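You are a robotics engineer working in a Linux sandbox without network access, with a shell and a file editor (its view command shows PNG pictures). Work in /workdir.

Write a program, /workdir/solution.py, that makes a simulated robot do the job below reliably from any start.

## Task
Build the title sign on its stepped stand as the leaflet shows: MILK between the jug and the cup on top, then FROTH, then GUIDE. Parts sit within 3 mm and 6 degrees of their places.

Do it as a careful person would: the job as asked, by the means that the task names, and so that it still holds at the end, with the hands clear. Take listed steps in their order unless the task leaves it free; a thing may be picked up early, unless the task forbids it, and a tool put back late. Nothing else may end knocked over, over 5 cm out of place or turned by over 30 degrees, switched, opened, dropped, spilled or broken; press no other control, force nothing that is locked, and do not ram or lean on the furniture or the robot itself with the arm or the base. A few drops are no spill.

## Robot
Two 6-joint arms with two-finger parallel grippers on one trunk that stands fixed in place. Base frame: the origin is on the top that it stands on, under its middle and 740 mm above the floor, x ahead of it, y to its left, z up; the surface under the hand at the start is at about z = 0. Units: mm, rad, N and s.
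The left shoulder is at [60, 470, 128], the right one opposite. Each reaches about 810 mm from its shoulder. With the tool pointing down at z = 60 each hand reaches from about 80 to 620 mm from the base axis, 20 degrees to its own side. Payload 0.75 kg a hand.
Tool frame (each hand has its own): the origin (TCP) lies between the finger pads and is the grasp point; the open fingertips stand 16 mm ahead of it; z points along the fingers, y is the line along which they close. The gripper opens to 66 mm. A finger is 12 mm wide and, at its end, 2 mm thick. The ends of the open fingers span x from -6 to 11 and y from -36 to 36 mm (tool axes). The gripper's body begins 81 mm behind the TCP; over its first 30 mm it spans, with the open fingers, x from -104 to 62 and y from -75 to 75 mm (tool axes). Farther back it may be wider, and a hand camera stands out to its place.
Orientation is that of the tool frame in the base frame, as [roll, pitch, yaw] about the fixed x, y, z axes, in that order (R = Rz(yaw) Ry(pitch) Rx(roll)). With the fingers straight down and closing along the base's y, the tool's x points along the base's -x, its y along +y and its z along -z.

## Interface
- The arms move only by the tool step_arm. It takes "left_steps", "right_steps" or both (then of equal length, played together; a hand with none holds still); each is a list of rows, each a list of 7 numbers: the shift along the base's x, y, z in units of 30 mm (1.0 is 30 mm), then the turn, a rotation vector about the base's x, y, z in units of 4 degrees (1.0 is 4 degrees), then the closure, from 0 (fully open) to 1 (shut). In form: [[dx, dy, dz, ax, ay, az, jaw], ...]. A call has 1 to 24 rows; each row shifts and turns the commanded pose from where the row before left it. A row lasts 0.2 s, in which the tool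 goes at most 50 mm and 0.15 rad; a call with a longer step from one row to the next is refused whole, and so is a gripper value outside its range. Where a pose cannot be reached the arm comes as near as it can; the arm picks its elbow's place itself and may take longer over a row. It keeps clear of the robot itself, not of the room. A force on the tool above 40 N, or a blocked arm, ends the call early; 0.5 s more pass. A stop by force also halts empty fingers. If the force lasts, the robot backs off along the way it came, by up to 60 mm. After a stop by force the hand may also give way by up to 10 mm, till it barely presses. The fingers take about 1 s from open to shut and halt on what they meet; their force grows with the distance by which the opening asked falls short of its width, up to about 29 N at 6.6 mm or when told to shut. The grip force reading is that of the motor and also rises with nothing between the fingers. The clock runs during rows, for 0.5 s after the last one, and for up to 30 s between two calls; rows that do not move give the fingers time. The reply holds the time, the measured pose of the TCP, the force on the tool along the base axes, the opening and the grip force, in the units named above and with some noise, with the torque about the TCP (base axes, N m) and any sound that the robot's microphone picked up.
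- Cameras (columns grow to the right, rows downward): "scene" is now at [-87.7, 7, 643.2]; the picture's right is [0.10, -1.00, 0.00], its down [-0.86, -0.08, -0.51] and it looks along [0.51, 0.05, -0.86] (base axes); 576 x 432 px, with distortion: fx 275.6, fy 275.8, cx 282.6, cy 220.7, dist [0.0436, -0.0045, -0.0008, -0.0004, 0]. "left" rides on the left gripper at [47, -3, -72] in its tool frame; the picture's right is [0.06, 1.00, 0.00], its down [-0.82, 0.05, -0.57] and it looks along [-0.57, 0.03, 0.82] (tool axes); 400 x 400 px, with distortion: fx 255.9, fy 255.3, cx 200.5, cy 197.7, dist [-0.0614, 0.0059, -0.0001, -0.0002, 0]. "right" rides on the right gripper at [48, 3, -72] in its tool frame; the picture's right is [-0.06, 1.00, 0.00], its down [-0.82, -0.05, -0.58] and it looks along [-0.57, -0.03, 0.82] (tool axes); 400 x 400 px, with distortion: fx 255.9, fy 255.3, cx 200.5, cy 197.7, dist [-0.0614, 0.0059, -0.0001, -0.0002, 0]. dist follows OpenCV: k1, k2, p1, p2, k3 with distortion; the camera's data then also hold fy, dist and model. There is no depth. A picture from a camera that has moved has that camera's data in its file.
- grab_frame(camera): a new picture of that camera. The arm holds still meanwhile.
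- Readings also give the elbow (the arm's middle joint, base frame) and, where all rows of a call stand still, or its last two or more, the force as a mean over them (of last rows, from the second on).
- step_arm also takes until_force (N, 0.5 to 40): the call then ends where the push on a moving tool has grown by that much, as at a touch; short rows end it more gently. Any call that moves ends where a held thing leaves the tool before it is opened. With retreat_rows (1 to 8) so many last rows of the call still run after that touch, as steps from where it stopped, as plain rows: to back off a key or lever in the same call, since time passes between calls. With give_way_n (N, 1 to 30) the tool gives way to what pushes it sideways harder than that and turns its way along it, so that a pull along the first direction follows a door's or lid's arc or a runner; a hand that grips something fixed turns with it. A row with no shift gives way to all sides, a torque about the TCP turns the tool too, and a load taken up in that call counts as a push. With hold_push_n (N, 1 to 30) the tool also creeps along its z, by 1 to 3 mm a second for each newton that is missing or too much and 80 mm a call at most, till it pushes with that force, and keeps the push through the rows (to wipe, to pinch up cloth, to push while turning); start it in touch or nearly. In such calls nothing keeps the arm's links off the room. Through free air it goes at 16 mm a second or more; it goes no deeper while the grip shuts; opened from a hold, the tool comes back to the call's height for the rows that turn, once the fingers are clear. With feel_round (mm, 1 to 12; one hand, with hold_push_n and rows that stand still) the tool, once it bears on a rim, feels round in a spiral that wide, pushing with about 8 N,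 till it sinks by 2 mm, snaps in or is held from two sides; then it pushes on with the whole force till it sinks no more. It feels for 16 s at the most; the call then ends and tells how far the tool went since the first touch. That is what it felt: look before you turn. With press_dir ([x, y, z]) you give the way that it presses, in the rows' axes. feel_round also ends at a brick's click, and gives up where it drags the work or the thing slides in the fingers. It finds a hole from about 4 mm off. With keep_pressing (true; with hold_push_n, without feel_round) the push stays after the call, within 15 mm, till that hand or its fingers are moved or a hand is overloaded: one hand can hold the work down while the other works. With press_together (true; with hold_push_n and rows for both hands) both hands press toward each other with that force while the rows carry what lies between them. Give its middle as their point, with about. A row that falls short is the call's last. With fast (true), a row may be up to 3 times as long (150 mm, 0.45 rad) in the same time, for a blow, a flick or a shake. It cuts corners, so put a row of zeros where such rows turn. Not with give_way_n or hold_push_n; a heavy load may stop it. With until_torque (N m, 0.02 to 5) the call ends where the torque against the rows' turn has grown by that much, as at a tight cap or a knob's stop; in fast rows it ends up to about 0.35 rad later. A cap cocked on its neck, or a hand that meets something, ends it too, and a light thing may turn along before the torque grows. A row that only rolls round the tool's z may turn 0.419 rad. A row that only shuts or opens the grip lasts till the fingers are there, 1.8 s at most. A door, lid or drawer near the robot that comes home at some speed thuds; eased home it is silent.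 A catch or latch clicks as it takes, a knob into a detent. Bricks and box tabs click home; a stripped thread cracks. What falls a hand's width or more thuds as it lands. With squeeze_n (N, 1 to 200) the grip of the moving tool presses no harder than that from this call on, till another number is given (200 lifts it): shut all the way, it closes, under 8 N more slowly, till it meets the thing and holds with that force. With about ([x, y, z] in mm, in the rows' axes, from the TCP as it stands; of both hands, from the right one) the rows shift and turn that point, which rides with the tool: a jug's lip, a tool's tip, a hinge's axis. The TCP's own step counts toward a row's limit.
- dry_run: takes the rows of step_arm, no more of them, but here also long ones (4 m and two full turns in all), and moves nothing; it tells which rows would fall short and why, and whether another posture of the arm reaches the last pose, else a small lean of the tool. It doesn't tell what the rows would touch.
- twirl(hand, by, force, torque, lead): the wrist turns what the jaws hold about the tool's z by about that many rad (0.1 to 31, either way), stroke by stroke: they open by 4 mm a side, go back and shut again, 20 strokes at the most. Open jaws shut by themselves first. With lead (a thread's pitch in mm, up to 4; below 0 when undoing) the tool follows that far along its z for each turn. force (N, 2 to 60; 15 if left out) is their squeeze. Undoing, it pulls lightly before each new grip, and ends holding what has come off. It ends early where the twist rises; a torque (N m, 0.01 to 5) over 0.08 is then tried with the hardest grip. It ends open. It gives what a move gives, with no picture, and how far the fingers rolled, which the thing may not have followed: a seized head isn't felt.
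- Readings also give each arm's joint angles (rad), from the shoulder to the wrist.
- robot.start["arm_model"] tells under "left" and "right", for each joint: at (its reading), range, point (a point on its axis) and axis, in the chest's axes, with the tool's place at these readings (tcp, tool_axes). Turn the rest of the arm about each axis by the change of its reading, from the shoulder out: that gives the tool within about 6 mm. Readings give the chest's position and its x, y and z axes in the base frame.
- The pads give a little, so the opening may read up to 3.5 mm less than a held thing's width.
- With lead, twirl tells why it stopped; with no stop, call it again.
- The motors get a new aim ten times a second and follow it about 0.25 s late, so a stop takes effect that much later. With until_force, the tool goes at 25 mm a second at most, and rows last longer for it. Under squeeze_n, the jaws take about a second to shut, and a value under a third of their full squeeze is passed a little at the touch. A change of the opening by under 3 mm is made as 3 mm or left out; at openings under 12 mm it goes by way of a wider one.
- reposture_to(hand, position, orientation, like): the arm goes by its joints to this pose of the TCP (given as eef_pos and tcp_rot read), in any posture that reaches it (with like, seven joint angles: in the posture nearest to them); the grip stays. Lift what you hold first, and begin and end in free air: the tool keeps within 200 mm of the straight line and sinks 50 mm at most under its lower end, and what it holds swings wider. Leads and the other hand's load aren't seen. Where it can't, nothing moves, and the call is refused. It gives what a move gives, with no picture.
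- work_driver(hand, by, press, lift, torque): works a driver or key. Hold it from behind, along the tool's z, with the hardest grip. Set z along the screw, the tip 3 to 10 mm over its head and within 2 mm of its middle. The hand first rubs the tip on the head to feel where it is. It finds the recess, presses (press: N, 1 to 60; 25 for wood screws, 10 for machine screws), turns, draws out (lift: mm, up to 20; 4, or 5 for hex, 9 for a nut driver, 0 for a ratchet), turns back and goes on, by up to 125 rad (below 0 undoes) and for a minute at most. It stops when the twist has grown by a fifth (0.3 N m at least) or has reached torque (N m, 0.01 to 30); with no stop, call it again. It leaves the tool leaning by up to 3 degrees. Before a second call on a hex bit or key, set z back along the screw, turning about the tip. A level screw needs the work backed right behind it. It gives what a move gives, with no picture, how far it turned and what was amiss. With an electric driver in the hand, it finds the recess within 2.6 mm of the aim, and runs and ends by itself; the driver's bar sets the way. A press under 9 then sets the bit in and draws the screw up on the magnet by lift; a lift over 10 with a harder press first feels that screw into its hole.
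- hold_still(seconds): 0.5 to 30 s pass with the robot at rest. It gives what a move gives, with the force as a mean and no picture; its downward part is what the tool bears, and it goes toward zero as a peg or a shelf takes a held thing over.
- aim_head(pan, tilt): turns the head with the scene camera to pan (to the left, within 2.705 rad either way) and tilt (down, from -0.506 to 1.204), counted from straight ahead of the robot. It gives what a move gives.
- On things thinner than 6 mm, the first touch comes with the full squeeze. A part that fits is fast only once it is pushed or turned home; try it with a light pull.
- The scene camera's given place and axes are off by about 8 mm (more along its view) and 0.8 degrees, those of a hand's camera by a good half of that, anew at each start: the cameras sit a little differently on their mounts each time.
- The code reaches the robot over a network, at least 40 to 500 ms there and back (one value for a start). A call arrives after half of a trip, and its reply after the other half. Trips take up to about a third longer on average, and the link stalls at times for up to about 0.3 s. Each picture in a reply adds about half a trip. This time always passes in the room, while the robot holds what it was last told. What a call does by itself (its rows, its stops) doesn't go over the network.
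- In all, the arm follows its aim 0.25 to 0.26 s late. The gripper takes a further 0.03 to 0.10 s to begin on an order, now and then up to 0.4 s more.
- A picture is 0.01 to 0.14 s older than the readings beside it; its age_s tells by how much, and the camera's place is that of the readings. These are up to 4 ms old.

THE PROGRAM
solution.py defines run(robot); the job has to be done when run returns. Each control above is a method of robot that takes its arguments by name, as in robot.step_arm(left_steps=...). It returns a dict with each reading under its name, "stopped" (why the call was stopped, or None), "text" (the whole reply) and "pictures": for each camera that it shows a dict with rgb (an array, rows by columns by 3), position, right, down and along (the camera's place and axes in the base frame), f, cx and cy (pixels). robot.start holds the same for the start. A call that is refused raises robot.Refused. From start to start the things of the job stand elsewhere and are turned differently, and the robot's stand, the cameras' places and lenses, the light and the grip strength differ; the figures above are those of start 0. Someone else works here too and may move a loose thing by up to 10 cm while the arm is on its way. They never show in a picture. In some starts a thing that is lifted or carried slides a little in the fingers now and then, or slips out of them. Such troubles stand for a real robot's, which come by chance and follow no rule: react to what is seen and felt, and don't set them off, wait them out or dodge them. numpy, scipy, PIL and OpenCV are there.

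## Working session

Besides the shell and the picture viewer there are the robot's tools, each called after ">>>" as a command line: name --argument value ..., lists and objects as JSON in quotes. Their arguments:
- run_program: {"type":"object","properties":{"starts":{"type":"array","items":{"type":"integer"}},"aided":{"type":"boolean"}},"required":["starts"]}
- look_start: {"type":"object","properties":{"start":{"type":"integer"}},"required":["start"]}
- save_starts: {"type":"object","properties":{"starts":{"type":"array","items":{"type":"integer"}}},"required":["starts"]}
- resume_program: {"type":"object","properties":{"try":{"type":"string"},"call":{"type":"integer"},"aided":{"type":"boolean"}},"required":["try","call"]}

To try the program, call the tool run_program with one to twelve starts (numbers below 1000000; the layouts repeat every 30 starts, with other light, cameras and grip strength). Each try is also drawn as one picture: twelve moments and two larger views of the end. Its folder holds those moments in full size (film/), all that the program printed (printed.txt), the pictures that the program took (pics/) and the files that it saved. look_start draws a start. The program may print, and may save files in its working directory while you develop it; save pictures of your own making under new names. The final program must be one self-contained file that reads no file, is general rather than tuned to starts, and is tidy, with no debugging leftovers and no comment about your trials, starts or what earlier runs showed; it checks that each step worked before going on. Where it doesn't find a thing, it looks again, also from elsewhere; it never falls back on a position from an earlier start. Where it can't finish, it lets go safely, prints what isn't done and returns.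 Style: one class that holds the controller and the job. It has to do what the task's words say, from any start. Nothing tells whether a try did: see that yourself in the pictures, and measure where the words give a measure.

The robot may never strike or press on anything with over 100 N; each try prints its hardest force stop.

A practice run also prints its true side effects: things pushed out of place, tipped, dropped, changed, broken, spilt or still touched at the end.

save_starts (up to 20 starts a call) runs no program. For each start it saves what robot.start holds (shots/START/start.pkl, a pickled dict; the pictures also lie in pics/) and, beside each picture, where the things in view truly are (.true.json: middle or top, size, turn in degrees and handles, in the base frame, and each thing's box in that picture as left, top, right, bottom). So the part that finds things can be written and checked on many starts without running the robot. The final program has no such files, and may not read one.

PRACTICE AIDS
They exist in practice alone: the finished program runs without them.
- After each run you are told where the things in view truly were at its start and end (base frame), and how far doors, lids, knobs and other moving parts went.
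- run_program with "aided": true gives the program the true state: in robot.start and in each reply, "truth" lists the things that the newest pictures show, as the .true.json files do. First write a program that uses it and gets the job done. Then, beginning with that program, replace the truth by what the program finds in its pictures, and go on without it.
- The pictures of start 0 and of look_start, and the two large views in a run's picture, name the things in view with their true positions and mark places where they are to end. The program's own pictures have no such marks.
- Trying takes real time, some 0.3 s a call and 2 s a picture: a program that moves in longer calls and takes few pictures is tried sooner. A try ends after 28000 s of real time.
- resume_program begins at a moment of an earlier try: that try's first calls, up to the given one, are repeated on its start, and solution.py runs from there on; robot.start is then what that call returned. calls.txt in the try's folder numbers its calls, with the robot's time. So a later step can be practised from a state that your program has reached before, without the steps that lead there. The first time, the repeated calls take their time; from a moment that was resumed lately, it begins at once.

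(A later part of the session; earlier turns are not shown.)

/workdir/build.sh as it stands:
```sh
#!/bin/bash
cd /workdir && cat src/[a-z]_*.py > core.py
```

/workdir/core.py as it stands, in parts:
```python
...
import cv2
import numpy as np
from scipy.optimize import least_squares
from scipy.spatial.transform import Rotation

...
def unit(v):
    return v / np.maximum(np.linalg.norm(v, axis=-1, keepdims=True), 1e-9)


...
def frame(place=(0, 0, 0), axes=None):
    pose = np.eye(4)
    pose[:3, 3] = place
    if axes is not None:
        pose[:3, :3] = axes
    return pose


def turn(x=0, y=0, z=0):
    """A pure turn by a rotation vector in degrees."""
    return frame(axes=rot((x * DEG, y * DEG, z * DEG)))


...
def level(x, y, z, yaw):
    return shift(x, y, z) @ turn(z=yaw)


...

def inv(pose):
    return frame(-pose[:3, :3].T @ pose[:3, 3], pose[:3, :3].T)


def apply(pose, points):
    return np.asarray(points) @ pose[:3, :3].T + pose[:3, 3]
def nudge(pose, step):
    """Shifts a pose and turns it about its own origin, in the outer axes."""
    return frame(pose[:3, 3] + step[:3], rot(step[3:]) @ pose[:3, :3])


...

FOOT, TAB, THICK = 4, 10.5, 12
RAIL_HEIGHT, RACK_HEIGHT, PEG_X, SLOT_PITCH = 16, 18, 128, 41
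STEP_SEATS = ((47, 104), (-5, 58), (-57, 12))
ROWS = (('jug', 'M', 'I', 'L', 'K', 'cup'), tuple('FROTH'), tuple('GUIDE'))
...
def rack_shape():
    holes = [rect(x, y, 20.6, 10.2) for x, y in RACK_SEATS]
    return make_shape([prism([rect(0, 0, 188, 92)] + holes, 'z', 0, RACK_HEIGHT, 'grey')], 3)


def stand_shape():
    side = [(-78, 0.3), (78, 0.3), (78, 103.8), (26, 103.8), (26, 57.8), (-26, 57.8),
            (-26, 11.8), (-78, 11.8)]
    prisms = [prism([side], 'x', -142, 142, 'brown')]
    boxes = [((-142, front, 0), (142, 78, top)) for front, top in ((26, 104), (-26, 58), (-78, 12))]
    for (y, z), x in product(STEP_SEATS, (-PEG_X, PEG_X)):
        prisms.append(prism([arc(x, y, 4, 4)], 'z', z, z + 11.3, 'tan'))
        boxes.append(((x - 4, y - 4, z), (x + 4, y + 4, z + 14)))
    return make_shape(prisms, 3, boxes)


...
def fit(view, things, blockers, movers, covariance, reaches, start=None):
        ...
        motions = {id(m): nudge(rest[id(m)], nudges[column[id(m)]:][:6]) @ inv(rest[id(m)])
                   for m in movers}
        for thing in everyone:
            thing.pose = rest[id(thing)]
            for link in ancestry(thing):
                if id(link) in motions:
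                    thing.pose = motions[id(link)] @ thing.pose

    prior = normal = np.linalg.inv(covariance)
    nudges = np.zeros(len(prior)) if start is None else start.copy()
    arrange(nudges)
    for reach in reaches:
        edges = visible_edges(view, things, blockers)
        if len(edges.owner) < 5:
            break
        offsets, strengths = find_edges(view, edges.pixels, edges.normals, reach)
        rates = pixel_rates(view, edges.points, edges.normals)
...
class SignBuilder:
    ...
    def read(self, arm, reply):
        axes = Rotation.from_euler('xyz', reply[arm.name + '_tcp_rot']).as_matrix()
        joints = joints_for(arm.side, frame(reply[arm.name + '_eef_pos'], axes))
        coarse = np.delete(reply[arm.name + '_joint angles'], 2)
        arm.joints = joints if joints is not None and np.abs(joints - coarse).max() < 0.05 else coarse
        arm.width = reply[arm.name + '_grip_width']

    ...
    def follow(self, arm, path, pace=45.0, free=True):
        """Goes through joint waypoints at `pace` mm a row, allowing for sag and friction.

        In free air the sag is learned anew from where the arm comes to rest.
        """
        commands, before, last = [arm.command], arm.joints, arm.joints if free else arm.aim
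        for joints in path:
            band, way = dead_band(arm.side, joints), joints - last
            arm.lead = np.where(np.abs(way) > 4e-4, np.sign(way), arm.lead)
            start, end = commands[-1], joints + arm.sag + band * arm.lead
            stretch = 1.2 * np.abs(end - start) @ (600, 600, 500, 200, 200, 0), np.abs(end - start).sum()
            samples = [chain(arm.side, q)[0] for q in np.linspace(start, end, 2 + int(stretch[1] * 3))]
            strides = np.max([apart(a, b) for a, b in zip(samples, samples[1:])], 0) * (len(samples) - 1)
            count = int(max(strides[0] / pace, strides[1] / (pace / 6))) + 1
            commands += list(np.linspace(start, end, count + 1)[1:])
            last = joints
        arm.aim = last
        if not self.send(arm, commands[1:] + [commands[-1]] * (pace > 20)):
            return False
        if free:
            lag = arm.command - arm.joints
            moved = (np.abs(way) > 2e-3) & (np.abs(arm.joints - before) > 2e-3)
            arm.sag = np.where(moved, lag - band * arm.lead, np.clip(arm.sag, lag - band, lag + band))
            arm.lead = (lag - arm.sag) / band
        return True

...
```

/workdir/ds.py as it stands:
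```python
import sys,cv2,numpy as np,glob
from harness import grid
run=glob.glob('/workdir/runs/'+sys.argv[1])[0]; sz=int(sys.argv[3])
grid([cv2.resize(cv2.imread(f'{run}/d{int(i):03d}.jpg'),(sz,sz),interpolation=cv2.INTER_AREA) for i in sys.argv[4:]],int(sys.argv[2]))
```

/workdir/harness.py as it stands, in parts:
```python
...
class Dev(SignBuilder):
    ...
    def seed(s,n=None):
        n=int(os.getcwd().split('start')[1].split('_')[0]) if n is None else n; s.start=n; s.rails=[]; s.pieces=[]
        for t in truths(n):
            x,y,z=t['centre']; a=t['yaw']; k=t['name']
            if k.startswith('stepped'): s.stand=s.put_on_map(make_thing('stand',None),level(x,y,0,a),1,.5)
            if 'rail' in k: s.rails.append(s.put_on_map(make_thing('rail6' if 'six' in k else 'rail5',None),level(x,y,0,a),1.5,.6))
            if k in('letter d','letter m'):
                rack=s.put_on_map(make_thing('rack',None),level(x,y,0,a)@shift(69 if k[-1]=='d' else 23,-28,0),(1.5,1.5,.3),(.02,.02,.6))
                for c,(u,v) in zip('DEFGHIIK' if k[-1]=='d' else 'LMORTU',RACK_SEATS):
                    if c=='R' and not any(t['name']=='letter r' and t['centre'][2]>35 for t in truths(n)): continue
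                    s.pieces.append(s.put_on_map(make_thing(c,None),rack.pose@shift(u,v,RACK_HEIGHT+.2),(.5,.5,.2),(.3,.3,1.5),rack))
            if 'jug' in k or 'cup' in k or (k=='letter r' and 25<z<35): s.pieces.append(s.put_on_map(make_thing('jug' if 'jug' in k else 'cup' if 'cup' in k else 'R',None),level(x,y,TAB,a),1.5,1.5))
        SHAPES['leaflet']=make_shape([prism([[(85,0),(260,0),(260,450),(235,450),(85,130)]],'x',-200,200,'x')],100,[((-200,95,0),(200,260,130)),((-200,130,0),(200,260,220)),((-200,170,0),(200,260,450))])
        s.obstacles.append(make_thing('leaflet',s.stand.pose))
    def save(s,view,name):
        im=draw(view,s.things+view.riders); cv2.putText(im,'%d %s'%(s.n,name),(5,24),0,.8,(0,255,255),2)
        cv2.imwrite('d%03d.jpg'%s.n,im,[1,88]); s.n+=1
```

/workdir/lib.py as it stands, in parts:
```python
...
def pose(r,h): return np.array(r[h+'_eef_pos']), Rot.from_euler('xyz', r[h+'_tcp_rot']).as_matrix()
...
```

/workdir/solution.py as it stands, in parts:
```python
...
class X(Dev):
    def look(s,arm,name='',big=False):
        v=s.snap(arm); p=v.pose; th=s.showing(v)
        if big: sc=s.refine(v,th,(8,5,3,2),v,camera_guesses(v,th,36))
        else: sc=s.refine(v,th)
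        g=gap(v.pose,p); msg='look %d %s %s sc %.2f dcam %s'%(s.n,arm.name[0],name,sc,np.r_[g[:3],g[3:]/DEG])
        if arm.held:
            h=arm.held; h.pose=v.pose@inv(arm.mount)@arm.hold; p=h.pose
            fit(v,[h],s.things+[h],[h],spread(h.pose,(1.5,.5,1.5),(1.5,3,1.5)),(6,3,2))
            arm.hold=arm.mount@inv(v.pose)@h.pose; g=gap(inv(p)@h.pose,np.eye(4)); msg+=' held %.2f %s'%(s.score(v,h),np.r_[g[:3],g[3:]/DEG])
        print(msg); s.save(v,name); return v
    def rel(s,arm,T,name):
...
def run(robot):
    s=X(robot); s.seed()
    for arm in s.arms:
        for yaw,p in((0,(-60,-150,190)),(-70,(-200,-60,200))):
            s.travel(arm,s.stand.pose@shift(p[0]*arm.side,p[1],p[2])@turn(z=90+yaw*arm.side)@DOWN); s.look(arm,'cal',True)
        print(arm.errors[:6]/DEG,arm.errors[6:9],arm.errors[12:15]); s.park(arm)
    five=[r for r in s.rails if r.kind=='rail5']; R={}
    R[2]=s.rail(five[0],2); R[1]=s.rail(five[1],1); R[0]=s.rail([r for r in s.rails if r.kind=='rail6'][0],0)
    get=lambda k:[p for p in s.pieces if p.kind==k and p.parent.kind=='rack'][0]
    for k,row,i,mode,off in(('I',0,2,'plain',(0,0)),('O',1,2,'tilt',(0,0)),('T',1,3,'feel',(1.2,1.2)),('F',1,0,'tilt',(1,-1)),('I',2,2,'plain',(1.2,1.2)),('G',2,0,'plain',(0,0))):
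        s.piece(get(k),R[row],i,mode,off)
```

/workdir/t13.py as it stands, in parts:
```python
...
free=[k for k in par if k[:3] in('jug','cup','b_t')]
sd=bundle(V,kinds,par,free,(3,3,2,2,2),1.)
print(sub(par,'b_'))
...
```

```bash
cd /workdir && head -c 7000 runs/009_start0/printed.txt; python3 ds.py 009_start0 4 450 4 5 6 8 9 10 15 21 22 25 26 28
```

```text
look 0 l cal sc 0.87 dcam [ 5.22  2.06  5.75 -1.16  4.12  3.9 ]
look 1 l cal sc 0.76 dcam [ 0.33 -1.12 -0.57  0.22  0.06  0.21]
[-1.6  -0.22  0.17  3.78  0.86  2.02] [-0.45  0.52 -0.03] [0.87 0.52 0.17]
look 2 r cal sc 0.87 dcam [ 3.1  -2.15  0.35 -0.38  0.73  1.36]
look 3 r cal sc 0.75 dcam [ 0.35 -0.45 -0.51 -0.14  0.12  0.19]
[-0.31  0.1  -0.01  0.2   0.52 -1.7 ] [ 0.06  0.12 -0.06] [1.18 0.57 0.27]
RAIL 2 left [ 3.  0. 23.] 0.011603430911986977
look 4 l pre rail5 sc 0.83 dcam [-0.51  1.52  0.49  0.   -0.1  -0.16]
   score 0.8003788977528058
   settle [-1.3  0.4  1.2]
   settle [-0.7  1.3  0.9] [-1.2  0.8 -1.6] [ 0.3 -0.7 -1. ]
   closed w 27.2 [ 0.51 -0.28 -0.84 -0.34  0.25  0.06]
look 5 l lifted sc 0.84 dcam [-0.   -0.1   0.09  0.01 -0.    0.05] held 0.83 [-0.66 -0.08  1.38  0.01  0.24 -0.07]
look 6 l over sc 0.63 dcam [-0.63 -1.18  0.08 -0.05 -0.22  0.25] held 0.85 [ 0.29  0.09 -0.77 -0.24 -0.28 -0.03]
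look 7 l near sc 0.69 dcam [-0.01 -0.05  0.1  -0.14 -0.02  0.17] held 0.81 [ 0.04 -0.02 -0.05 -0.1  -0.01 -0.01]
   settle [-0.2  0.9 -1.6] [-0.7 -0.4 -0.9] [ 0.4 -0.6  0.5]
   hover [-0.59 -0.44 19.46 -4.2   0.14  0.14] w 27.2 
   11 [ 0.65 -0.44 12.17 -4.21  0.13  0.11] w 27.2 
   4 [ 0.11 -0.56  7.18 -4.17  0.02  0.02] w 27.2 
look 8 l down sc 0.70 dcam [-0.05 -0.2  -0.11 -0.05 -0.01  0.09] held 0.81 [ 0.08  0.01 -0.13 -0.03 -0.1   0.04]
look 9 l after sc 0.68 dcam [ 0.42  0.1   0.4  -0.01  0.15  0.04]
   after score 0.8147166591633281 [ 0.47  0.14  0.99 -0.02  0.09  0.21]
RAIL 1 right [-19.82   0.    23.28] 0.7113554777479238
look 10 r pre rail5 sc 0.77 dcam [ 0.13 -1.65  1.06  0.02  0.25  0.17]
   score 0.7986646230114296
   settle [ 0.8 -0.8  0.2]
   settle [ 0.2 -1.6  0.4] [-1.3  0.1 -1.6] [-0.3  0.5 -0.4]
   closed w 27.2 [ 0.75  0.87  0.24 -0.13  0.15  0.07]
look 11 r lifted sc 0.74 dcam [ 0.34  0.49  0.6   0.02  0.15 -0.05] held 0.82 [-0.59  0.05  1.49  0.3   0.24 -0.01]
look 12 r over sc 0.67 dcam [ 0.44  0.95 -0.28 -0.09 -0.1   0.13] held 0.76 [ 0.04  0.03 -0.2   0.06 -0.09 -0.04]
look 13 r near sc 0.69 dcam [ 0.06  0.31 -0.21 -0.03 -0.12  0.15] held 0.77 [ 0.03  0.05 -0.04  0.15 -0.02 -0.02]
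   settle [0.4 1.9 1. ] [-1.1  2.  -2. ] [-1.4 -2.1 -1. ] [ 0.8 -0.2  0.4] [0.9 0.2 0.6] [0.1 0.6 3.2] [-0.   0.3 -0.1]
   hover [ 0.31  0.06 18.87 -4.29  0.03  0.17] w 27.2 
   11 [ 0.84  0.4  12.86 -4.29 -0.25  0.04] w 27.2 
   4 [-0.03 -0.02  5.91 -4.4  -0.37  0.12] w 27.2 
look 14 r down sc 0.70 dcam [-0.14  0.42 -0.44  0.02 -0.14  0.09] held 0.83 [ 0.2  -0.01 -0.14 -0.04 -0.02 -0.02]
look 15 r after sc 0.71 dcam [ 0.51  0.01  0.49 -0.08  0.18  0.02]
   after score 0.8678053294000841 [ 0.34 -0.    0.29  0.14 -0.03  0.16]
RAIL 0 right [22.65 -0.   23.06] 1.8227197172718743
look 16 r pre rail6 sc 0.73 dcam [ 0.02  0.2  -0.03 -0.1   0.25  0.07]
   score 0.8506375808599815
   settle [ 1.4 -1.   0.6]
   settle [ 1.2  0.8 -0.1] [-0.4  0.4 -0.9]
   closed w 27.2 [-0.8  -0.41 -1.02  0.21 -0.14  0.23]
look 17 r lifted sc 0.64 dcam [-0.46 -0.12  0.43 -0.07  0.09 -0.05] held 0.81 [ 0.4   0.03  0.31 -0.44  0.02 -0.23]
look 18 r over sc 0.76 dcam [ 0.41  0.06 -0.93  0.1   0.12  0.15] held 0.75 [-0.08 -0.01 -0.05  0.15  0.01 -0.05]
look 19 r near sc 0.70 dcam [ 0.02  0.36 -0.93  0.05 -0.12  0.25] held 0.77 [ 0.14 -0.01  0.07 -0.11 -0.02  0.03]
   settle [-0.2  0.9 -0.2] [-0.6  1.3 -0.8] [ 0.3 -2.2 -0.5] [ 0.9 -1.3  1.8] [ 1.1 -0.2  1.9] [0.1 0.7 1.7] [-1.7  0.1 -3.2]
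   hover [ 0.09 -1.87 15.61 -0.64 -0.54  0.24] w 27.2 
   11 [-0.26  0.08  0.58 -0.42 -0.31  0.1 ] w 27.2 
   4 [-0.98  0.47 -0.43 -0.14 -0.03  0.  ] w 27.2 
look 20 r down sc 0.67 dcam [ 0.05 -0.08 -0.01  0.1  -0.03  0.04] held 0.78 [ 0.03 -0.02 -0.01  0.01 -0.15  0.05]
look 21 r after sc 0.77 dcam [-0.36 -0.16 -0.27  0.07 -0.05  0.04]
   after score 0.8632791418603368 [-0.63  0.48  0.08 -0.14 -0.14 -0.13]
PIECE I plain (0, 0) left [ 2.  0. 36.] -1 29.99999999999999
look 22 l pre I sc 0.77 dcam [ 1.57  0.21 -0.97 -0.26  0.   -0.26]
   score 0.7167262838331928
   settle [-0.3  0.3  1.6]
   settle [0.6 1.  1. ] [-1.9 -0.3 -1. ] [-2.2 -1.6 -1.3] [ 0.3  0.2 -0.9]
   closed w 11.2 [-1.09 -0.72 -0.25  0.11 -0.14  0.32]
look 23 l lifted sc 0.77 dcam [ 0.22 -0.24  0.02 -0.08 -0.11 -0.05] held 0.72 [-0.46 -0.35  0.43 -0.4  -0.11  0.51]
look 24 l over sc 0.77 dcam [-0.03 -0.15 -1.29 -0.1   0.07 -0.1 ] held 0.72 [-0.06  0.03  0.02  0.04 -0.02  0.11]
look 25 l near sc 0.82 dcam [-0.2  -0.01 -0.83 -0.06  0.02 -0.03] held 0.78 [ 0.   -0.02 -0.03 -0.04  0.09 -0.16]
   settle [ 0.   2.7 -0.8] [ 0.4  1.8 -0.7] [ 0.5  0.  -0.2] [-0.2 -1.9  0.5] [-0.  -0.6 -4. ] [-0.4  0.2 -2. ] [ 0.1 -0.2  1.8] [ 0.8 -0.3  2.2] [ 1.1 -0.7  2.8]
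   hover [ 0.59  1.12 17.33  0.21 -0.27  0.2 ] w 11.2 
   touch [ 0.48  0.34 10.59  0.35 -0.43 -0.  ] w 11.2 
   wiggle [ 0.95  0.08  6.28 -0.32 -0.16 -0.48] w 11.2 
   seat [ 0.81  0.46  0.35 -0.15 -0.28  0.08] w 11.2 
look 26 l down sc 0.80 dcam [-0.1  -0.03 -0.58 -0.07 -0.05 -0.08] held 0.75 [-0.02  0.06  0.01  0.04  0.03  0.  ]
   seen [ 0.82  0.55  0.42 -0.06 -0.26  0.03] w 11.2 
look 27 l after sc 0.75 dcam [-0.32 -0.33 -0.62 -0.09 -0.09 -0.12]
   after score 0.7492808880327 [ 0.59  0.27  0.48  0.05 -0.19 -0.42]
PIECE O tilt (0, 0) right [ 6.  0. 33.] 1 20.00000000000001
look 28 r pre O sc 0.66 dcam [ 0.31 -0.63  0.1   0.14 -0.1   0.09]
   score 0.0
   settle [-0.1  1.7 -2.5] [-0.   0.1 -3.9]
   settle [-0.6  0.6 -2. ] [-1.5  0.8 -4.6] [ 0.2  0.8 -0.8]
   closed w 11.4 [-0.7   0.82 -5.18  0.18  0.21  0.15]
look 29 r lifted sc 0.58 dcam [ 0.45 -0.01  0.27  0.25 -0.07  0.05] held 0.71 [ 0.41 -0.17  0.82 -0.37  0.93 -0.28]
look 30 r over sc 0.17 dcam [-0.54  0.19  0.08  0.1   0.11  0.11] held 0.78 [ 0.33 -0.02  0.55  0.01 -0.13  0.17]
look 31 r near sc 0.13 dcam [-0.43 -0.02 -0.12 -0.05  0.08  0.09] held 0.73 [ 0.07 -0.02 -0.1   0.03 -0.45  0.18]
   settle [ 2.2  3.4 -0.3] [ 3.5  4.3 34.1] [ 3.3  3.9 40.9] [ 3.2  2.8 39.5] [ 3.9  3.1 37. ] [ 4.3  4.5 37.1] [ 3.   4.7 38.1]
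   hover [-2.69  0.33 99.78  4.88  5.12  0.17] w 11.4 
   touch [-3.32  0.39 80.59  5.03  5.41  0.25] w 11.4 
   slide [-1.49  0.28 77.55  5.14  5.52  0.08] w 11.4 
   sink [-1.4  -0.21 65.22  2.87  3.44 -0.06] w 11.4 
   seat [-1.33 -0.46 49.05 -0.04  0.21 -0.12] w 11.4 
look 32 r down sc 0.19 dcam [-0.12 -0.08  0.14  0.   -0.01 -0.04] held 0.87 [ 0.46  0.05 -0.02  0.05 -0.91  0.01]
   seen [-1.04 -0.31 49.54  0.09 -0.65 -0.23] w 11.4 
look 33 r after sc 0.12 dcam [ 0.   -0.01  0.14  0.03  0.02 -0.05]
   after score 0.0 [  126.08   -44.9  22200.63     0.      -0.       0.  ]
skip T
skip F
skip I
skip G
```

View /workdir/tmp/a.png

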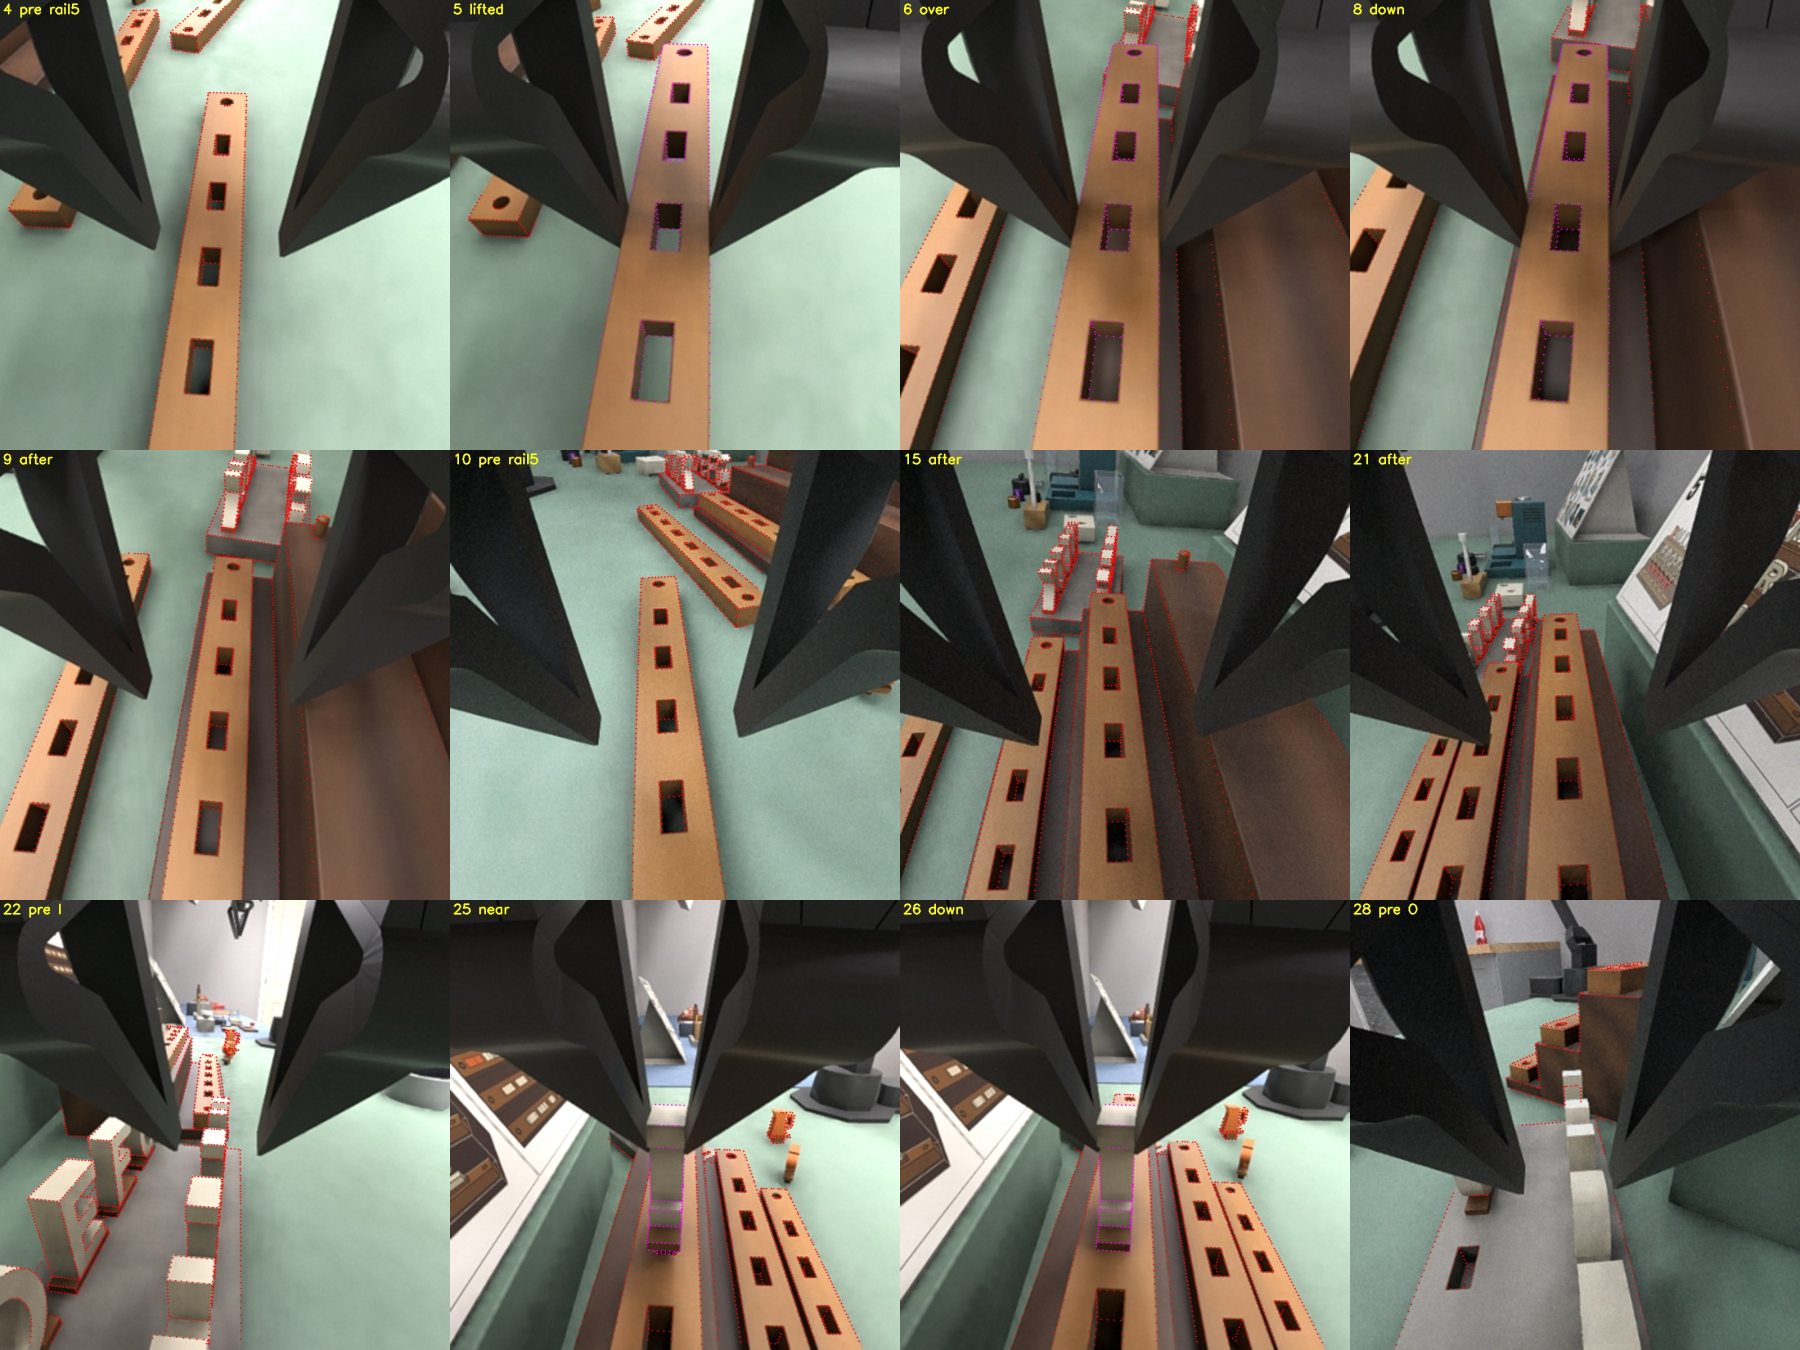

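```bash
cd /workdir && python3 - <<'EOF'
from core import *
P=level(1,2,3,40)@turn(x=3)
for i in range(41):
    P=nudge(P,np.r_[0,0,0,1e-3,0,0])@inv(P)@P
    if i%10==0: print(i,np.abs(P[:3,:3]@P[:3,:3].T-np.eye(3)).max())
EOF
sed -e "s/^free=.*/free=[]\nfor W in Ws:\n    W['stand'].sigma[2]=4\n    for b in W.values():\n        if b.kind[:4] in('rail','stan'): b.sigma[:2]=2/" -e 's/(3,3,2,2,2)/(3,2,2)/' -e '/pickle.dump/d' t13.py > t15.py; python3 t15.py | tail -4 | sed 's/np.float64//g' | cut -c1-330
```

```text
0 5.551115123125783e-16
10 3.690725502991654e-11
20 2.1777493373065226e-06
30 0.12008561373860449
40 3.0732307217884283e+193
[('stand', (1.8)), ('rail5', (0.0)), ('rack', (1.3)), ('rail5', (0.0)), ('rail6', (-0.0)), ('rack', (1.5)), ('D', (19.7)), ('E', (19.6)), ('F', (19.7)), ('G', (20.0)), ('H', (19.9)), ('I', (19.9)), ('I', (19.9)), ('K', (19.8)), ('L', (19.8)), ('M', (19.7)), ('O', (19.8)), ('R', (19.6)), ('T', (19.9)), ('U', (19.8)), ('jug', (11.
[('stand', (1.2)), ('rail5', (-0.0)), ('rack', (1.3)), ('rail5', (0.0)), ('rail6', (-0.0)), ('rack', (1.0)), ('D', (19.5)), ('E', (19.5)), ('F', (19.5)), ('G', (19.6)), ('H', (19.6)), ('I', (19.6)), ('I', (19.6)), ('K', (19.6)), ('L', (19.2)), ('M', (19.2)), ('O', (19.4)), ('T', (19.4)), ('U', (19.3))]
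[('stand', (1.2)), ('rail5', (0.0)), ('rack', (0.6)), ('rail5', (0.0)), ('rail6', (-0.0)), ('rack', (0.9)), ('D', (18.9)), ('E', (18.9)), ('F', (18.9)), ('G', (19.1)), ('H', (19.1)), ('I', (19.1)), ('I', (19.1)), ('K', (19.1)), ('L', (19.1)), ('M', (19.0)), ('O', (19.3)), ('T', (19.1)), ('U', (19.1))]
{'L': (187.83759942699854), 'W': (91.79147551724606), 'H': (17.845120635407643), 'w': (20.618689700951247), 'h': (10.178003161406249), 'pitch': (46.079482454282605), 'row': (28.000486973547485)}
```

```bash
cd /workdir && python3 - <<'EOF'
import re
def sub(f,a,b):
    s=open(f).read(); assert a in s,(f,a); open(f,'w').write(s.replace(a,b))
sub('src/a_geometry.py',"""def inv(pose):
    return frame(-pose[:3, :3].T @ pose[:3, 3], pose[:3, :3].T)


""","")
sub('src/a_geometry.py',"import numpy as np\n","import numpy as np\nfrom numpy.linalg import inv, norm\n")
sub('src/b_shapes.py',"4, 10.5, 12","4, 11, 12")
sub('src/b_shapes.py',"16, 18, 128, 41","16, 20, 128, 41")
sub('src/b_shapes.py',"((47, 104), (-5, 58), (-57, 12))","((47, 106), (-5, 60), (-57, 14))")
sub('src/b_shapes.py',"'z', 0, RACK_HEIGHT","'z', 2, RACK_HEIGHT")
sub('src/b_shapes.py',"""[(-78, 0.3), (78, 0.3), (78, 103.8), (26, 103.8), (26, 57.8), (-26, 57.8),
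            (-26, 11.8), (-78, 11.8)]""","[(-78, 2), (78, 2), (78, 106), (26, 106), (26, 60), (-26, 60), (-26, 14), (-78, 14)]")
sub('src/b_shapes.py',"((26, 104), (-26, 58), (-78, 12))","((26, 106), (-26, 60), (-78, 14))")
sub('src/b_shapes.py',"z + 14)","z + 12)")
sub('src/b_shapes.py',"z + 11.3","z + 11.5")
sub('src/g_core.py',"> 4e-4","> 1.5e-3")
sub('src/g_core.py',"            stretch = 1.2 * np.abs(end - start) @ (600, 600, 500, 200, 200, 0), np.abs(end - start).sum()\n","")
sub('src/g_core.py',"2 + int(stretch[1] * 3)","2 + int(np.abs(end - start).sum() * 3)")
sub('harness.py',"RACK_HEIGHT+.2","RACK_HEIGHT")
sub('harness.py',"    def save(s,","""    mlog=[]
    def follow(s,arm,path,pace=45.,free=True):
        d=dict(side=arm.side,c0=arm.command,q0=arm.joints,pace=pace,free=free,n=len(path),held=arm.held and arm.held.kind,sag=arm.sag)
        r=super().follow(arm,path,pace,free); d.update(c=arm.command,q=arm.joints,aim=arm.aim); s.mlog.append(d); pickle.dump(s.mlog,open('mlog.pkl','wb')); return r
    def save(s,""")
sub('solution.py',"('G',2,0,'plain',(0,0)))","('G',2,0,'tilt',(-1,1)),('U',2,1,'plain',(-1.5,-1.5)),('M',0,1,'tilt',(0,0)))")
sub('solution.py',"        print(msg); s.save","        s.save")
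EOF
sed -i 's/np\.linalg\.inv/inv/g; s/np\.linalg\.norm/norm/g' src/*.py; ./build.sh; python3 -c "import harness"
```

```text
(no output)
```

>>> run_program --starts '[0,11]'

```text
start 0: the program ran to its end; ended at 504 s after 303 calls; force stops 0; side effects: none; picture: runs/010_start0/film.png
truly, at the start (base frame, mm): stepped sign stand middle [400.0, 3.0, 59.0], turned -94.0 degrees; five-slot rail middle [175.0, 196.0, 8.0], turned -92.0 degrees; letter g middle [406.0, 210.0, 37.0], turned -99.0 degrees; letter u middle [431.0, -273.0, 38.0], turned -54.0 degrees; letter i middle [358.0, 264.0, 38.0], turned -99.0 degrees; letter d middle [428.0, 346.0, 38.0], turned -99.0 degrees; letter e middle [421.0, 301.0, 38.0], turned -99.0 degrees; five-slot rail middle [174.0, -181.0, 8.0], turned 73.0 degrees; letter f middle [413.0, 255.0, 38.0], turned -99.0 degrees; letter r middle [531.0, -314.0, 38.0], turned -54.0 degrees; letter o middle [504.0, -277.0, 37.0], turned -54.0 degrees; letter t middle [404.0, -235.0, 38.0], turned -54.0 degrees; letter h middle [373.0, 355.0, 38.0], turned -99.0 degrees; six-slot rail middle [267.0, 27.0, 8.0], turned -91.0 degrees; wooden jug picture middle [268.0, -293.0, 29.0], turned -178.0 degrees; letter m middle [477.0, -240.0, 38.0], turned -54.0 degrees
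truly, at the end (base frame, mm): stepped sign stand middle [400.0, 3.0, 59.0], turned -94.0 degrees; five-slot rail middle [343.0, 7.0, 22.0], turned 86.0 degrees; letter g middle [350.0, 58.0, 46.0], turned 56.0 degrees; letter u middle [341.0, 26.0, 71.0], turned 80.0 degrees; letter i middle [340.0, -4.0, 44.0], turned 80.0 degrees; letter d middle [426.0, 346.0, 38.0], turned -101.0 degrees; letter e middle [418.0, 301.0, 38.0], turned -101.0 degrees; five-slot rail middle [395.0, 4.0, 68.0], turned 86.0 degrees; letter f middle [401.0, 85.0, 94.0], turned -94.0 degrees; letter r middle [530.0, -314.0, 38.0], turned -54.0 degrees; letter o middle [395.0, 4.0, 93.0], turned -94.0 degrees; letter t middle [392.0, -38.0, 94.0], turned -94.0 degrees; letter h middle [371.0, 357.0, 38.0], turned -101.0 degrees; six-slot rail middle [447.0, 1.0, 114.0], turned -94.0 degrees; wooden jug picture middle [268.0, -293.0, 29.0], turned -178.0 degrees; letter m middle [451.0, 62.0, 140.0], turned -94.0 degrees
1  3.09 15.48  0.13 -0.28  0.22] w 11.2 
   wiggle [ 3.15  3.48 14.69  0.33 -0.7  -0.  ] w 11.2 
   wiggle [-0.12  3.11  9.14 -0.24 -0.1  -0.1 ] w 10.9 
   seat [-0.27  3.68  4.03 -0.15 -0.31  0.51] w 11.0 
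   seen [-0.97  3.24  4.12  0.08 -0.28  0.83] w 11.0 
   after score 0.2033533709285663 [-0.15  0.25 -0.15 -0.16 -0.05 -0.02]
PIECE G tilt (-1, 1) left [ 0.    0.   35.82] 1 0.0
   score 0.7704501111357197
   settle [ 1.4 -0.1 -0.5]
   settle [-0.5 -1.   0.4]
   closed w 11.4 [-0.69 -1.16 -1.53  0.16 -0.    0.  ]
   settle [3.5 0.7 5.6] [2.6 0.5 5.9] [ 1.1 -3.2  4.5] [-1.  -4.   4.1] [-1.3 -4.2  4. ] [-2.3 -3.8  1. ] [-2.5 -2.  -2.4]
   hover [ 0.7  -0.82 13.63  4.92  5.2  -0.34] w 11.3 
   touch [ 1.76  3.15 12.97  5.43  4.43  0.07] w 11.3 
   slide [ 1.52  4.07 13.17  5.46  4.4   0.47] w 11.3 
   sink [ 1.73  3.46 13.21  3.74  2.03  0.59] w 11.3 
   seat [ 0.79  4.79  9.78  0.54 -1.63  0.84] w 10.9 
   seen [ 0.88  4.42  9.91  0.64 -2.07  1.04] w 10.9 
   after score 0.1927927121503017 [ 0.19  0.1  -0.03 -0.    0.05 -0.04]
PIECE U plain (-1.5, -1.5) right [10.  0. 33.] 1 10.000000000000012
   score 0.7918492502267609
   settle [-0.6 -0.4 -0.8]
   settle [-0.4  0.8  2.3] [-0.7 -0.7 -1.6] [-2.3  0.  -2.6] [-1.4  0.7 -1.6]
   closed w 10.9 [ 1.49  0.54  0.11 -0.14  0.17  0.07]
   settle [1.2 0.5 8.1] [ 2.1 -2.8 -3. ] [ 2.4 -2.7 -2.8] [ 1.  -4.4 -3.2] [-2.9  1.7 -0.5] [-0.3  0.6 -2.3] [-0.4  0.  -2.2] [ 0.  -1.8 -1.8] [ 2.1 -0.5 -1.3]
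   hover [-1.19  0.59 13.75  0.38 -0.06 -0.16] w 11.2 
   touch [-3.93 -1.81 12.31  0.23  0.64  0.16] w 11.2 
   wiggle [-3.43 -1.6  12.2   0.45  0.51  0.23] w 11.2 
   wiggle [-2.95 -1.35 11.81  0.4   0.63  0.53] w 11.2 
   seat [-2.64  0.21  4.22  0.52  0.62 -0.12] w 11.9 
   seen [-2.43  0.16  4.09  0.65  0.77 -0.43] w 11.9 
   after score 0.16101860102785948 [ 0.12  0.37 -0.04 -0.22  0.05  0.11]
PIECE M tilt (0, 0) right [ 8.  0. 33.] 1 38.00000000000001
   score 0.7435575899491317
   settle [ 2.5 -0.6  3. ] [-0.2 -0.6 -3.3]
   settle [0.1 0.1 2.3]
   closed w 11.2 [ 0.79  0.1   0.81 -0.03 -0.16 -0.  ]
   settle [-0.3 -0.3  0.3]
   hover [-0.23  0.18 16.37  5.15  4.86 -0.08] w 11.2 
   touch [-0.96 -0.09  9.83  4.82  5.37 -0.07] w 11.2 
   slide [ 2.93 -1.93  5.34  4.64  5.28  0.32] w 11.2 
   sink [ 4.29 -2.02  2.91  2.95  3.18 -0.06] w 11.2 
   seat [ 2.36 -0.14 -0.3   0.05  0.07 -0.16] w 11.2 
   seen [ 1.79  0.39  1.85 -0.18  2.26 -0.13] w 11.2 
   after score 0.9013254546067911 [ 0.01  0.05  0.2  -0.06  0.06 -0.18]

start 11: the program crashed; ended at 167 s after 98 calls; force stops 12, the hardest at 86 N; side effects: none; picture: runs/010_start11/film.png
truly, at the start (base frame, mm): stepped sign stand middle [362.0, -30.0, 59.0], turned -84.0 degrees; five-slot rail middle [105.0, 40.0, 8.0], turned -89.0 degrees; letter g middle [430.0, 197.0, 37.0], turned -117.0 degrees; letter u middle [304.0, -281.0, 38.0], turned -99.0 degrees; letter i middle [401.0, 264.0, 38.0], turned -117.0 degrees; letter d middle [492.0, 321.0, 38.0], turned -117.0 degrees; letter e middle [471.0, 280.0, 38.0], turned -117.0 degrees; five-slot rail middle [94.0, -334.0, 8.0], turned 9.0 degrees; letter f middle [451.0, 239.0, 38.0], turned -117.0 degrees; letter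 r middle [415.0, -342.0, 29.0], turned 107.0 degrees; letter o middle [353.0, -335.0, 37.0], turned -99.0 degrees; letter t middle [312.0, -236.0, 38.0], turned -99.0 degrees; letter h middle [442.0, 346.0, 38.0], turned -117.0 degrees; six-slot rail middle [219.0, 63.0, 8.0], turned -99.0 degrees; wooden jug picture middle [186.0, -134.0, 29.0], turned -179.0 degrees; letter m middle [360.0, -290.0, 38.0], turned -99.0 degrees
truly, at the end (base frame, mm): stepped sign stand middle [362.0, -30.0, 59.0], turned -84.0 degrees; five-slot rail middle [311.0, -1.0, 29.0], turned -89.0 degrees; letter g middle [430.0, 197.0, 37.0], turned -117.0 degrees; letter u middle [304.0, -281.0, 38.0], turned -99.0 degrees; letter i middle [401.0, 264.0, 38.0], turned -117.0 degrees; letter d middle [492.0, 321.0, 38.0], turned -117.0 degrees; letter e middle [471.0, 280.0, 38.0], turned -117.0 degrees; five-slot rail middle [94.0, -334.0, 8.0], turned 9.0 degrees; letter f middle [451.0, 239.0, 38.0], turned -117.0 degrees; letter r middle [415.0, -342.0, 29.0], turned 107.0 degrees; letter o middle [353.0, -335.0, 37.0], turned -99.0 degrees; letter t middle [312.0, -236.0, 38.0], turned -99.0 degrees; letter h middle [442.0, 346.0, 38.0], turned -117.0 degrees; six-slot rail middle [228.0, 90.0, 8.0], turned -98.0 degrees; wooden jug picture middle [221.0, 14.0, 22.0], turned -173.0 degrees; letter m middle [360.0, -290.0, 38.0], turned -99.0 degrees

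   score 0.8288849807950496
   settle [ 1.6  0.4 17.5] [ 1.6  0.3 17.4] [ 1.6  0.3 17.3] [ 1.6  0.2 17.2] [ 1.6  0.1 17.1] [ 1.6  0.1 17.1] [ 1.6  0.1 17. ]
   settle [ 1.5 -0.  35. ] [ 1.6 -0.  34.9] [ 1.6 -0.  34.9] [ 1.6 -0.  34.9]
   closed w 0.0 [ 2.25  0.62 34.42 -0.17  1.   -0.16]
   settle [-197.2 -143.9 -120.1] [-196.9 -143.2 -120. ] [-196.1 -141.  -120.2] [-196.9 -143.4 -120.2] [-196.4 -142.4 -120.1] [-197.  -143.2 -120.1] [-197.  -143.  -120.1]
   hover [ 122.1  -217.37 -100.93   -2.66    4.05   53.58] w 0.0 stopped in row 4 (right hand): the force on the tool passed its limit at 54 N (the readings are from after the stop); the commanded pose is now the measured one
   11 [ 121.91 -217.28 -100.92   -2.81    4.03   51.69] w 0.0 stopped in row 5 (right hand): the force on the tool passed its limit at 47 N (the readings are from after the stop); the commanded pose is now the measured one
   4 [ 121.4  -217.28 -100.84   -3.11    4.27   49.41] w 0.0 stopped in row 5 (right hand): the force on the tool passed its limit at 50 N (the readings are from after the stop); the commanded pose is now the measured one
   after score 0.0 [-0.01  0.   -0.    0.    0.    0.  ]
RAIL 0 right [ 2.65 -0.   23.06] 0.8621948520598128
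   score 0.06279856783745161
   settle [ 3.7  4.  57.3] [ -17.3 -104.2  267.7] [  -1.4 -189.5  342.3] [  -4.2 -176.6  413.5] [ -26.  -173.2  424.1] [   3.7 -222.2  297.1] [ -60.4 -264.3   -6.4]
   settle [ -62.4 -236.8   54.7] [ -21.4 -282.5  149.1] [-135.5 -320.4  208.6] [-308.4 -415.2  209. ]
   closed w 0.0 [-155.28  513.23  160.13   23.28  -36.77 -118.33]
Traceback (most recent call last):
  File "solution.py", line 85, in run
    R[2]=s.rail(five[0],2); R[1]=s.rail(five[1],1); R[0]=s.rail([r for r in s.rails if r.kind=='rail6'][0],0)
                                                         ~~~~~~^^^^^^^^^^^^^^^^^^^^^^^^^^^^^^^^^^^^^^^^^^^^^^
  File "solution.py", line 42, in rail
    s.pick(arm,t,grip)
    ~~~~~~^^^^^^^^^^^^
  File "solution.py", line 32, in pick
    s.glide(arm,[shift(z=16)@s.tool(arm),shift(z=40)@T],free=True); s.look(arm,'lifted')
    ~~~~~~~^^^^^^^^^^^^^^^^^^^^^^^^^^^^^^^^^^^^^^^^^^^^^^^^^^^^^^^
  File "/workdir/core.py", line 963, in glide
    raise Setback('out of reach')
core.Setback: out of reach
```

```bash
cd /workdir && grep -n "" runs/010_start0/printed.txt | sed -n '28,90p' | cut -c1-220; head -22 runs/010_start11/printed.txt | cut -c1-250; grep -n -i "stop" runs/010_start11/calls.txt | head -4 | cut -c1-250; python3 ds.py 010_start0 4 450 $(ls runs/010_start0/d*.jpg | tail -24 | sed 's/.*d0*\([0-9]*\).jpg/\1/' | awk 'NR%6==4||NR%6==5||NR%6==0')
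```

```text
28:   settle [-0.7  2.1 -1.3] [-0.3  0.  -0.7]
29:   hover [ 0.01 -0.39 18.22 -0.1  -0.21  0.12] w 27.2 
30:   11 [ 0.83  1.16 11.13  0.26  0.35 -0.29] w 27.2 
31:   4 [ 0.12  0.66  7.88  0.37  0.75 -0.05] w 27.2 
32:   after score 0.8679121816699837 [-0.27 -0.06 -0.13  0.02  0.04  0.07]
33:PIECE I plain (0, 0) left [ 2.  0. 36.] -1 29.99999999999999
34:   score 0.6852509919527304
35:   settle [-0.2  0.3 -0.6]
36:   settle [-1.  -0.6 -0.4] [-0.5  0.3 -1.6]
37:   closed w 11.2 [-1.13  0.31 -1.4  -0.12 -0.11 -0.08]
38:   settle [-0.3  0.8  2. ] [0.4 0.1 0.2]
39:   hover [-0.07  0.38 15.2   0.04  0.09  0.27] w 11.2 
40:   touch [ 0.02 -0.75 10.77  0.29 -0.73 -0.05] w 11.2 
41:   wiggle [-0.52 -0.07  6.63 -0.36 -0.29 -0.48] w 11.2 
42:   seat [-0.44  0.73  0.71 -0.18 -0.36 -0.17] w 11.2 
43:   seen [-0.68  0.21  0.83 -0.24 -0.3  -0.06] w 11.2 
44:   after score 0.7843830684889824 [ 0.11  0.16  0.41  0.28 -0.06 -0.34]
45:PIECE O tilt (0, 0) right [ 6.  0. 33.] 1 20.00000000000001
46:   score 0.6773476251884235
47:   settle [-2.5  2.4 -2.5] [-1.6  0.8  0.5]
48:   settle [0.8 1.1 5.1] [-1.5  0.2 -1.5] [ 1.4 -1.2  1. ] [ 1.4  0.3 -0.3]
49:   closed w 11.3 [-0.02  0.69 -0.17 -0.25  0.14 -0.13]
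50:   settle [-0.7  1.5  1.3] [-3.   1.5 -1.3] [-2.8 -1.2 -1.9] [ 0.2 -0.6 -0.7]
51:   hover [ 0.08  0.8  15.34  4.7   4.96 -0.15] w 11.3 
52:   touch [-1.88  3.11 12.61  5.41  5.66 -0.21] w 11.3 
53:   slide [ 1.55 -1.57  9.09  5.28  5.51  0.24] w 11.3 
54:   sink [ 2.   -1.57  4.95  3.24  3.65 -0.05] w 11.3 
55:   seat [-0.51 -0.04  0.63  0.45  0.48  0.19] w 11.3 
56:   seen [-0.78  0.58  0.89  0.89  0.86  0.1 ] w 11.3 
57:   after score 0.5997866845527883 [ 0.18  0.23 -0.08  0.06  0.01  0.07]
58:PIECE T feel (1.2, 1.2) right [ 0.  0. 33.] 1 10.000000000000012
59:   score 0.8304348629028151
60:   settle [0.7 0.2 1.7]
61:   settle [-1.  -0.9  0. ] [-0.1 -0.3 -1.8]
62:   closed w 11.2 [-0.24 -0.35 -1.63  0.56  0.09  0.15]
63:   settle [-1.8  1.1 -0.4] [ 0.5 -0.9 -1.2] [-0.9  0.4 -1. ] [ 1.6 -0.6 -0.9] [ 1.7 -0.7 -0.7] [ 1.5 -1.3 -1.7] [ 0.5 -1.3 -1.5] [-1.   0.1  0.7] [-0.5  1.   1.4]
64:   hover [ 0.27  0.64 16.43  0.18  0.22  0.32] w 11.2 
65:   touch [-0.17 -0.19  5.63  0.06  0.17  0.23] w 11.2 
66:   seen [ 0.29 -0.21  5.99 -0.07 -0.1   0.29] w 11.2 
67:   after score 0.8162312232472482 [ 0.1  -0.2   0.36  0.05 -0.01  0.15]
68:PIECE F tilt (1, -1) left [-8.  0. 33.] 1 0.0
69:   score 0.7814170570708452
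70:   settle [ 0.5 -0.  -0.5]
71:   settle [0.4 0.1 1.6]
72:   closed w 11.2 [-0.21 -0.38  0.7   0.2  -0.37 -0.08]
73:   settle [ 0.1  0.8 -2.2] [ 0.6  1.2 -3.8] [-0.1 -1.   1. ] [-0.3  0.4  0.3]
74:   hover [ 0.08 -0.79 16.32  4.97  4.9  -0.04] w 11.2 
75:   touch [0.29 0.49 9.19 5.18 4.98 0.3 ] w 11.2 
76:   slide [ 0.87 -0.18  6.54  5.22  5.24  0.53] w 11.2 
77:   sink [0.64 0.39 4.05 3.29 3.49 0.49] w 11.2 
78:   seat [ 0.38  0.56  0.32  0.59 -0.02  0.69] w 11.2 
79:   seen [ 0.74 -0.05  0.5   0.49  0.01  0.31] w 11.2 
80:   after score 0.7704066942473328 [ 0.48 -0.13  0.14  0.19  0.15  0.09]
81:PIECE I plain (1.2, 1.2) left [ 0.  0. 33.] -1 10.000000000000012
82:   score 0.7419051229150944
83:   settle [ 0.6  2.7 -0.3] [-0.5 -0.  -1.4]
84:   settle [ 2.1 -0.7  1. ] [-0.1 -0.2 -1. ]
85:   closed w 11.2 [ 0.01  0.31 -0.67  0.06  0.17  0.39]
86:   settle [ 0.3 -2.7  4. ] [-0.7 -1.4  1.4] [-0.6 -1.4  1.3] [-0.7 -1.2  1.3] [-0.9  0.1  1. ] [-1.1  0.3  0.9] [-0.6  0.6  0.9] [1.1 0.5 0.7] [0.7 0.5 0.7]
87:   hover [ 0.56  1.88 15.67  0.13 -0.23 -0.06] w 11.2 
88:   touch [ 0.61  3.09 15.48  0.13 -0.28  0.22] w 11.2 
89:   wiggle [ 3.15  3.48 14.69  0.33 -0.7  -0.  ] w 11.2 
90:   wiggle [-0.12  3.11  9.14 -0.24 -0.1  -0.1 ] w 10.9 
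[-0.82 -0.51  0.26  2.94 -0.32 -3.3 ] [-0.05 -0.09  0.11] [ 0.14  2.51 -0.58]
[-0.57 -0.2   0.21  1.35  0.32 -1.94] [-0.32 -0.07  0.06] [ 0.99 -0.59 -0.29]
RAIL 2 right [-3.  0. 23.] 0.0
   score 0.6237984872589695
   settle [ 1.9 -1.8  0.8] [ 0.9 -0.1 -1.9]
   settle [-0.3  1.5  1.6] [-0.5 -0.8 -2. ] [ 0.5 -0.9 -0.4]
   closed w 27.3 [-0.87  0.47 -0.33 -0.35 -0.33  0.09]
   settle [ 0.2 -0.4  2.9] [ 1.2 -2.3 -2.2] [ 0.   0.3 -1.8] [0.2 1.7 1.8] [-0.2 -0.8 -1. ] [-0.7 -1.2 -1.3] [ 0.4  0.2 -1. ]
   hover [-0.17  0.38 18.    4.04 -0.03  0.34] w 27.3 
   11 [-0.14  0.34 12.9   4.23  0.22 -0.09] w 27.3 
   4 [-0.97  0.64 11.5   4.24  0.39 -0.11] w 27.3 
   after score 0.2672180198315054 [-0.06  0.7   0.02 -0.13  0.03 -0.06]
RAIL 1 right [ 3.  0. 23.] 0.053382309786290195
   score 0.8288849807950496
   settle [ 1.6  0.4 17.5] [ 1.6  0.3 17.4] [ 1.6  0.3 17.3] [ 1.6  0.2 17.2] [ 1.6  0.1 17.1] [ 1.6  0.1 17.1] [ 1.6  0.1 17. ]
   settle [ 1.5 -0.  35. ] [ 1.6 -0.  34.9] [ 1.6 -0.  34.9] [ 1.6 -0.  34.9]
   closed w 0.0 [ 2.25  0.62 34.42 -0.17  1.   -0.16]
   settle [-197.2 -143.9 -120.1] [-196.9 -143.2 -120. ] [-196.1 -141.  -120.2] [-196.9 -143.4 -120.2] [-196.4 -142.4 -120.1] [-197.  -143.2 -120.1] [-197.  -143.  -120.1]
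   hover [ 122.1  -217.37 -100.93   -2.66    4.05   53.58] w 0.0 stopped in row 4 (right hand): the force on the tool passed its limit at 54 N (the readings are from after the stop); the commanded pose is now the measured one
   11 [ 121.91 -217.28 -100.92   -2.81    4.03   51.69] w 0.0 stopped in row 5 (right hand): the force on the tool passed its limit at 47 N (the readings are from after the stop); the commanded pose is now the measured one
   4 [ 121.4  -217.28 -100.84   -3.11    4.27   49.41] w 0.0 stopped in row 5 (right hand): the force on the tool passed its limit at 50 N (the readings are from after the stop); the commanded pose is now the measured one
   after score 0.0 [-0.01  0.   -0.    0.    0.    0.  ]
```

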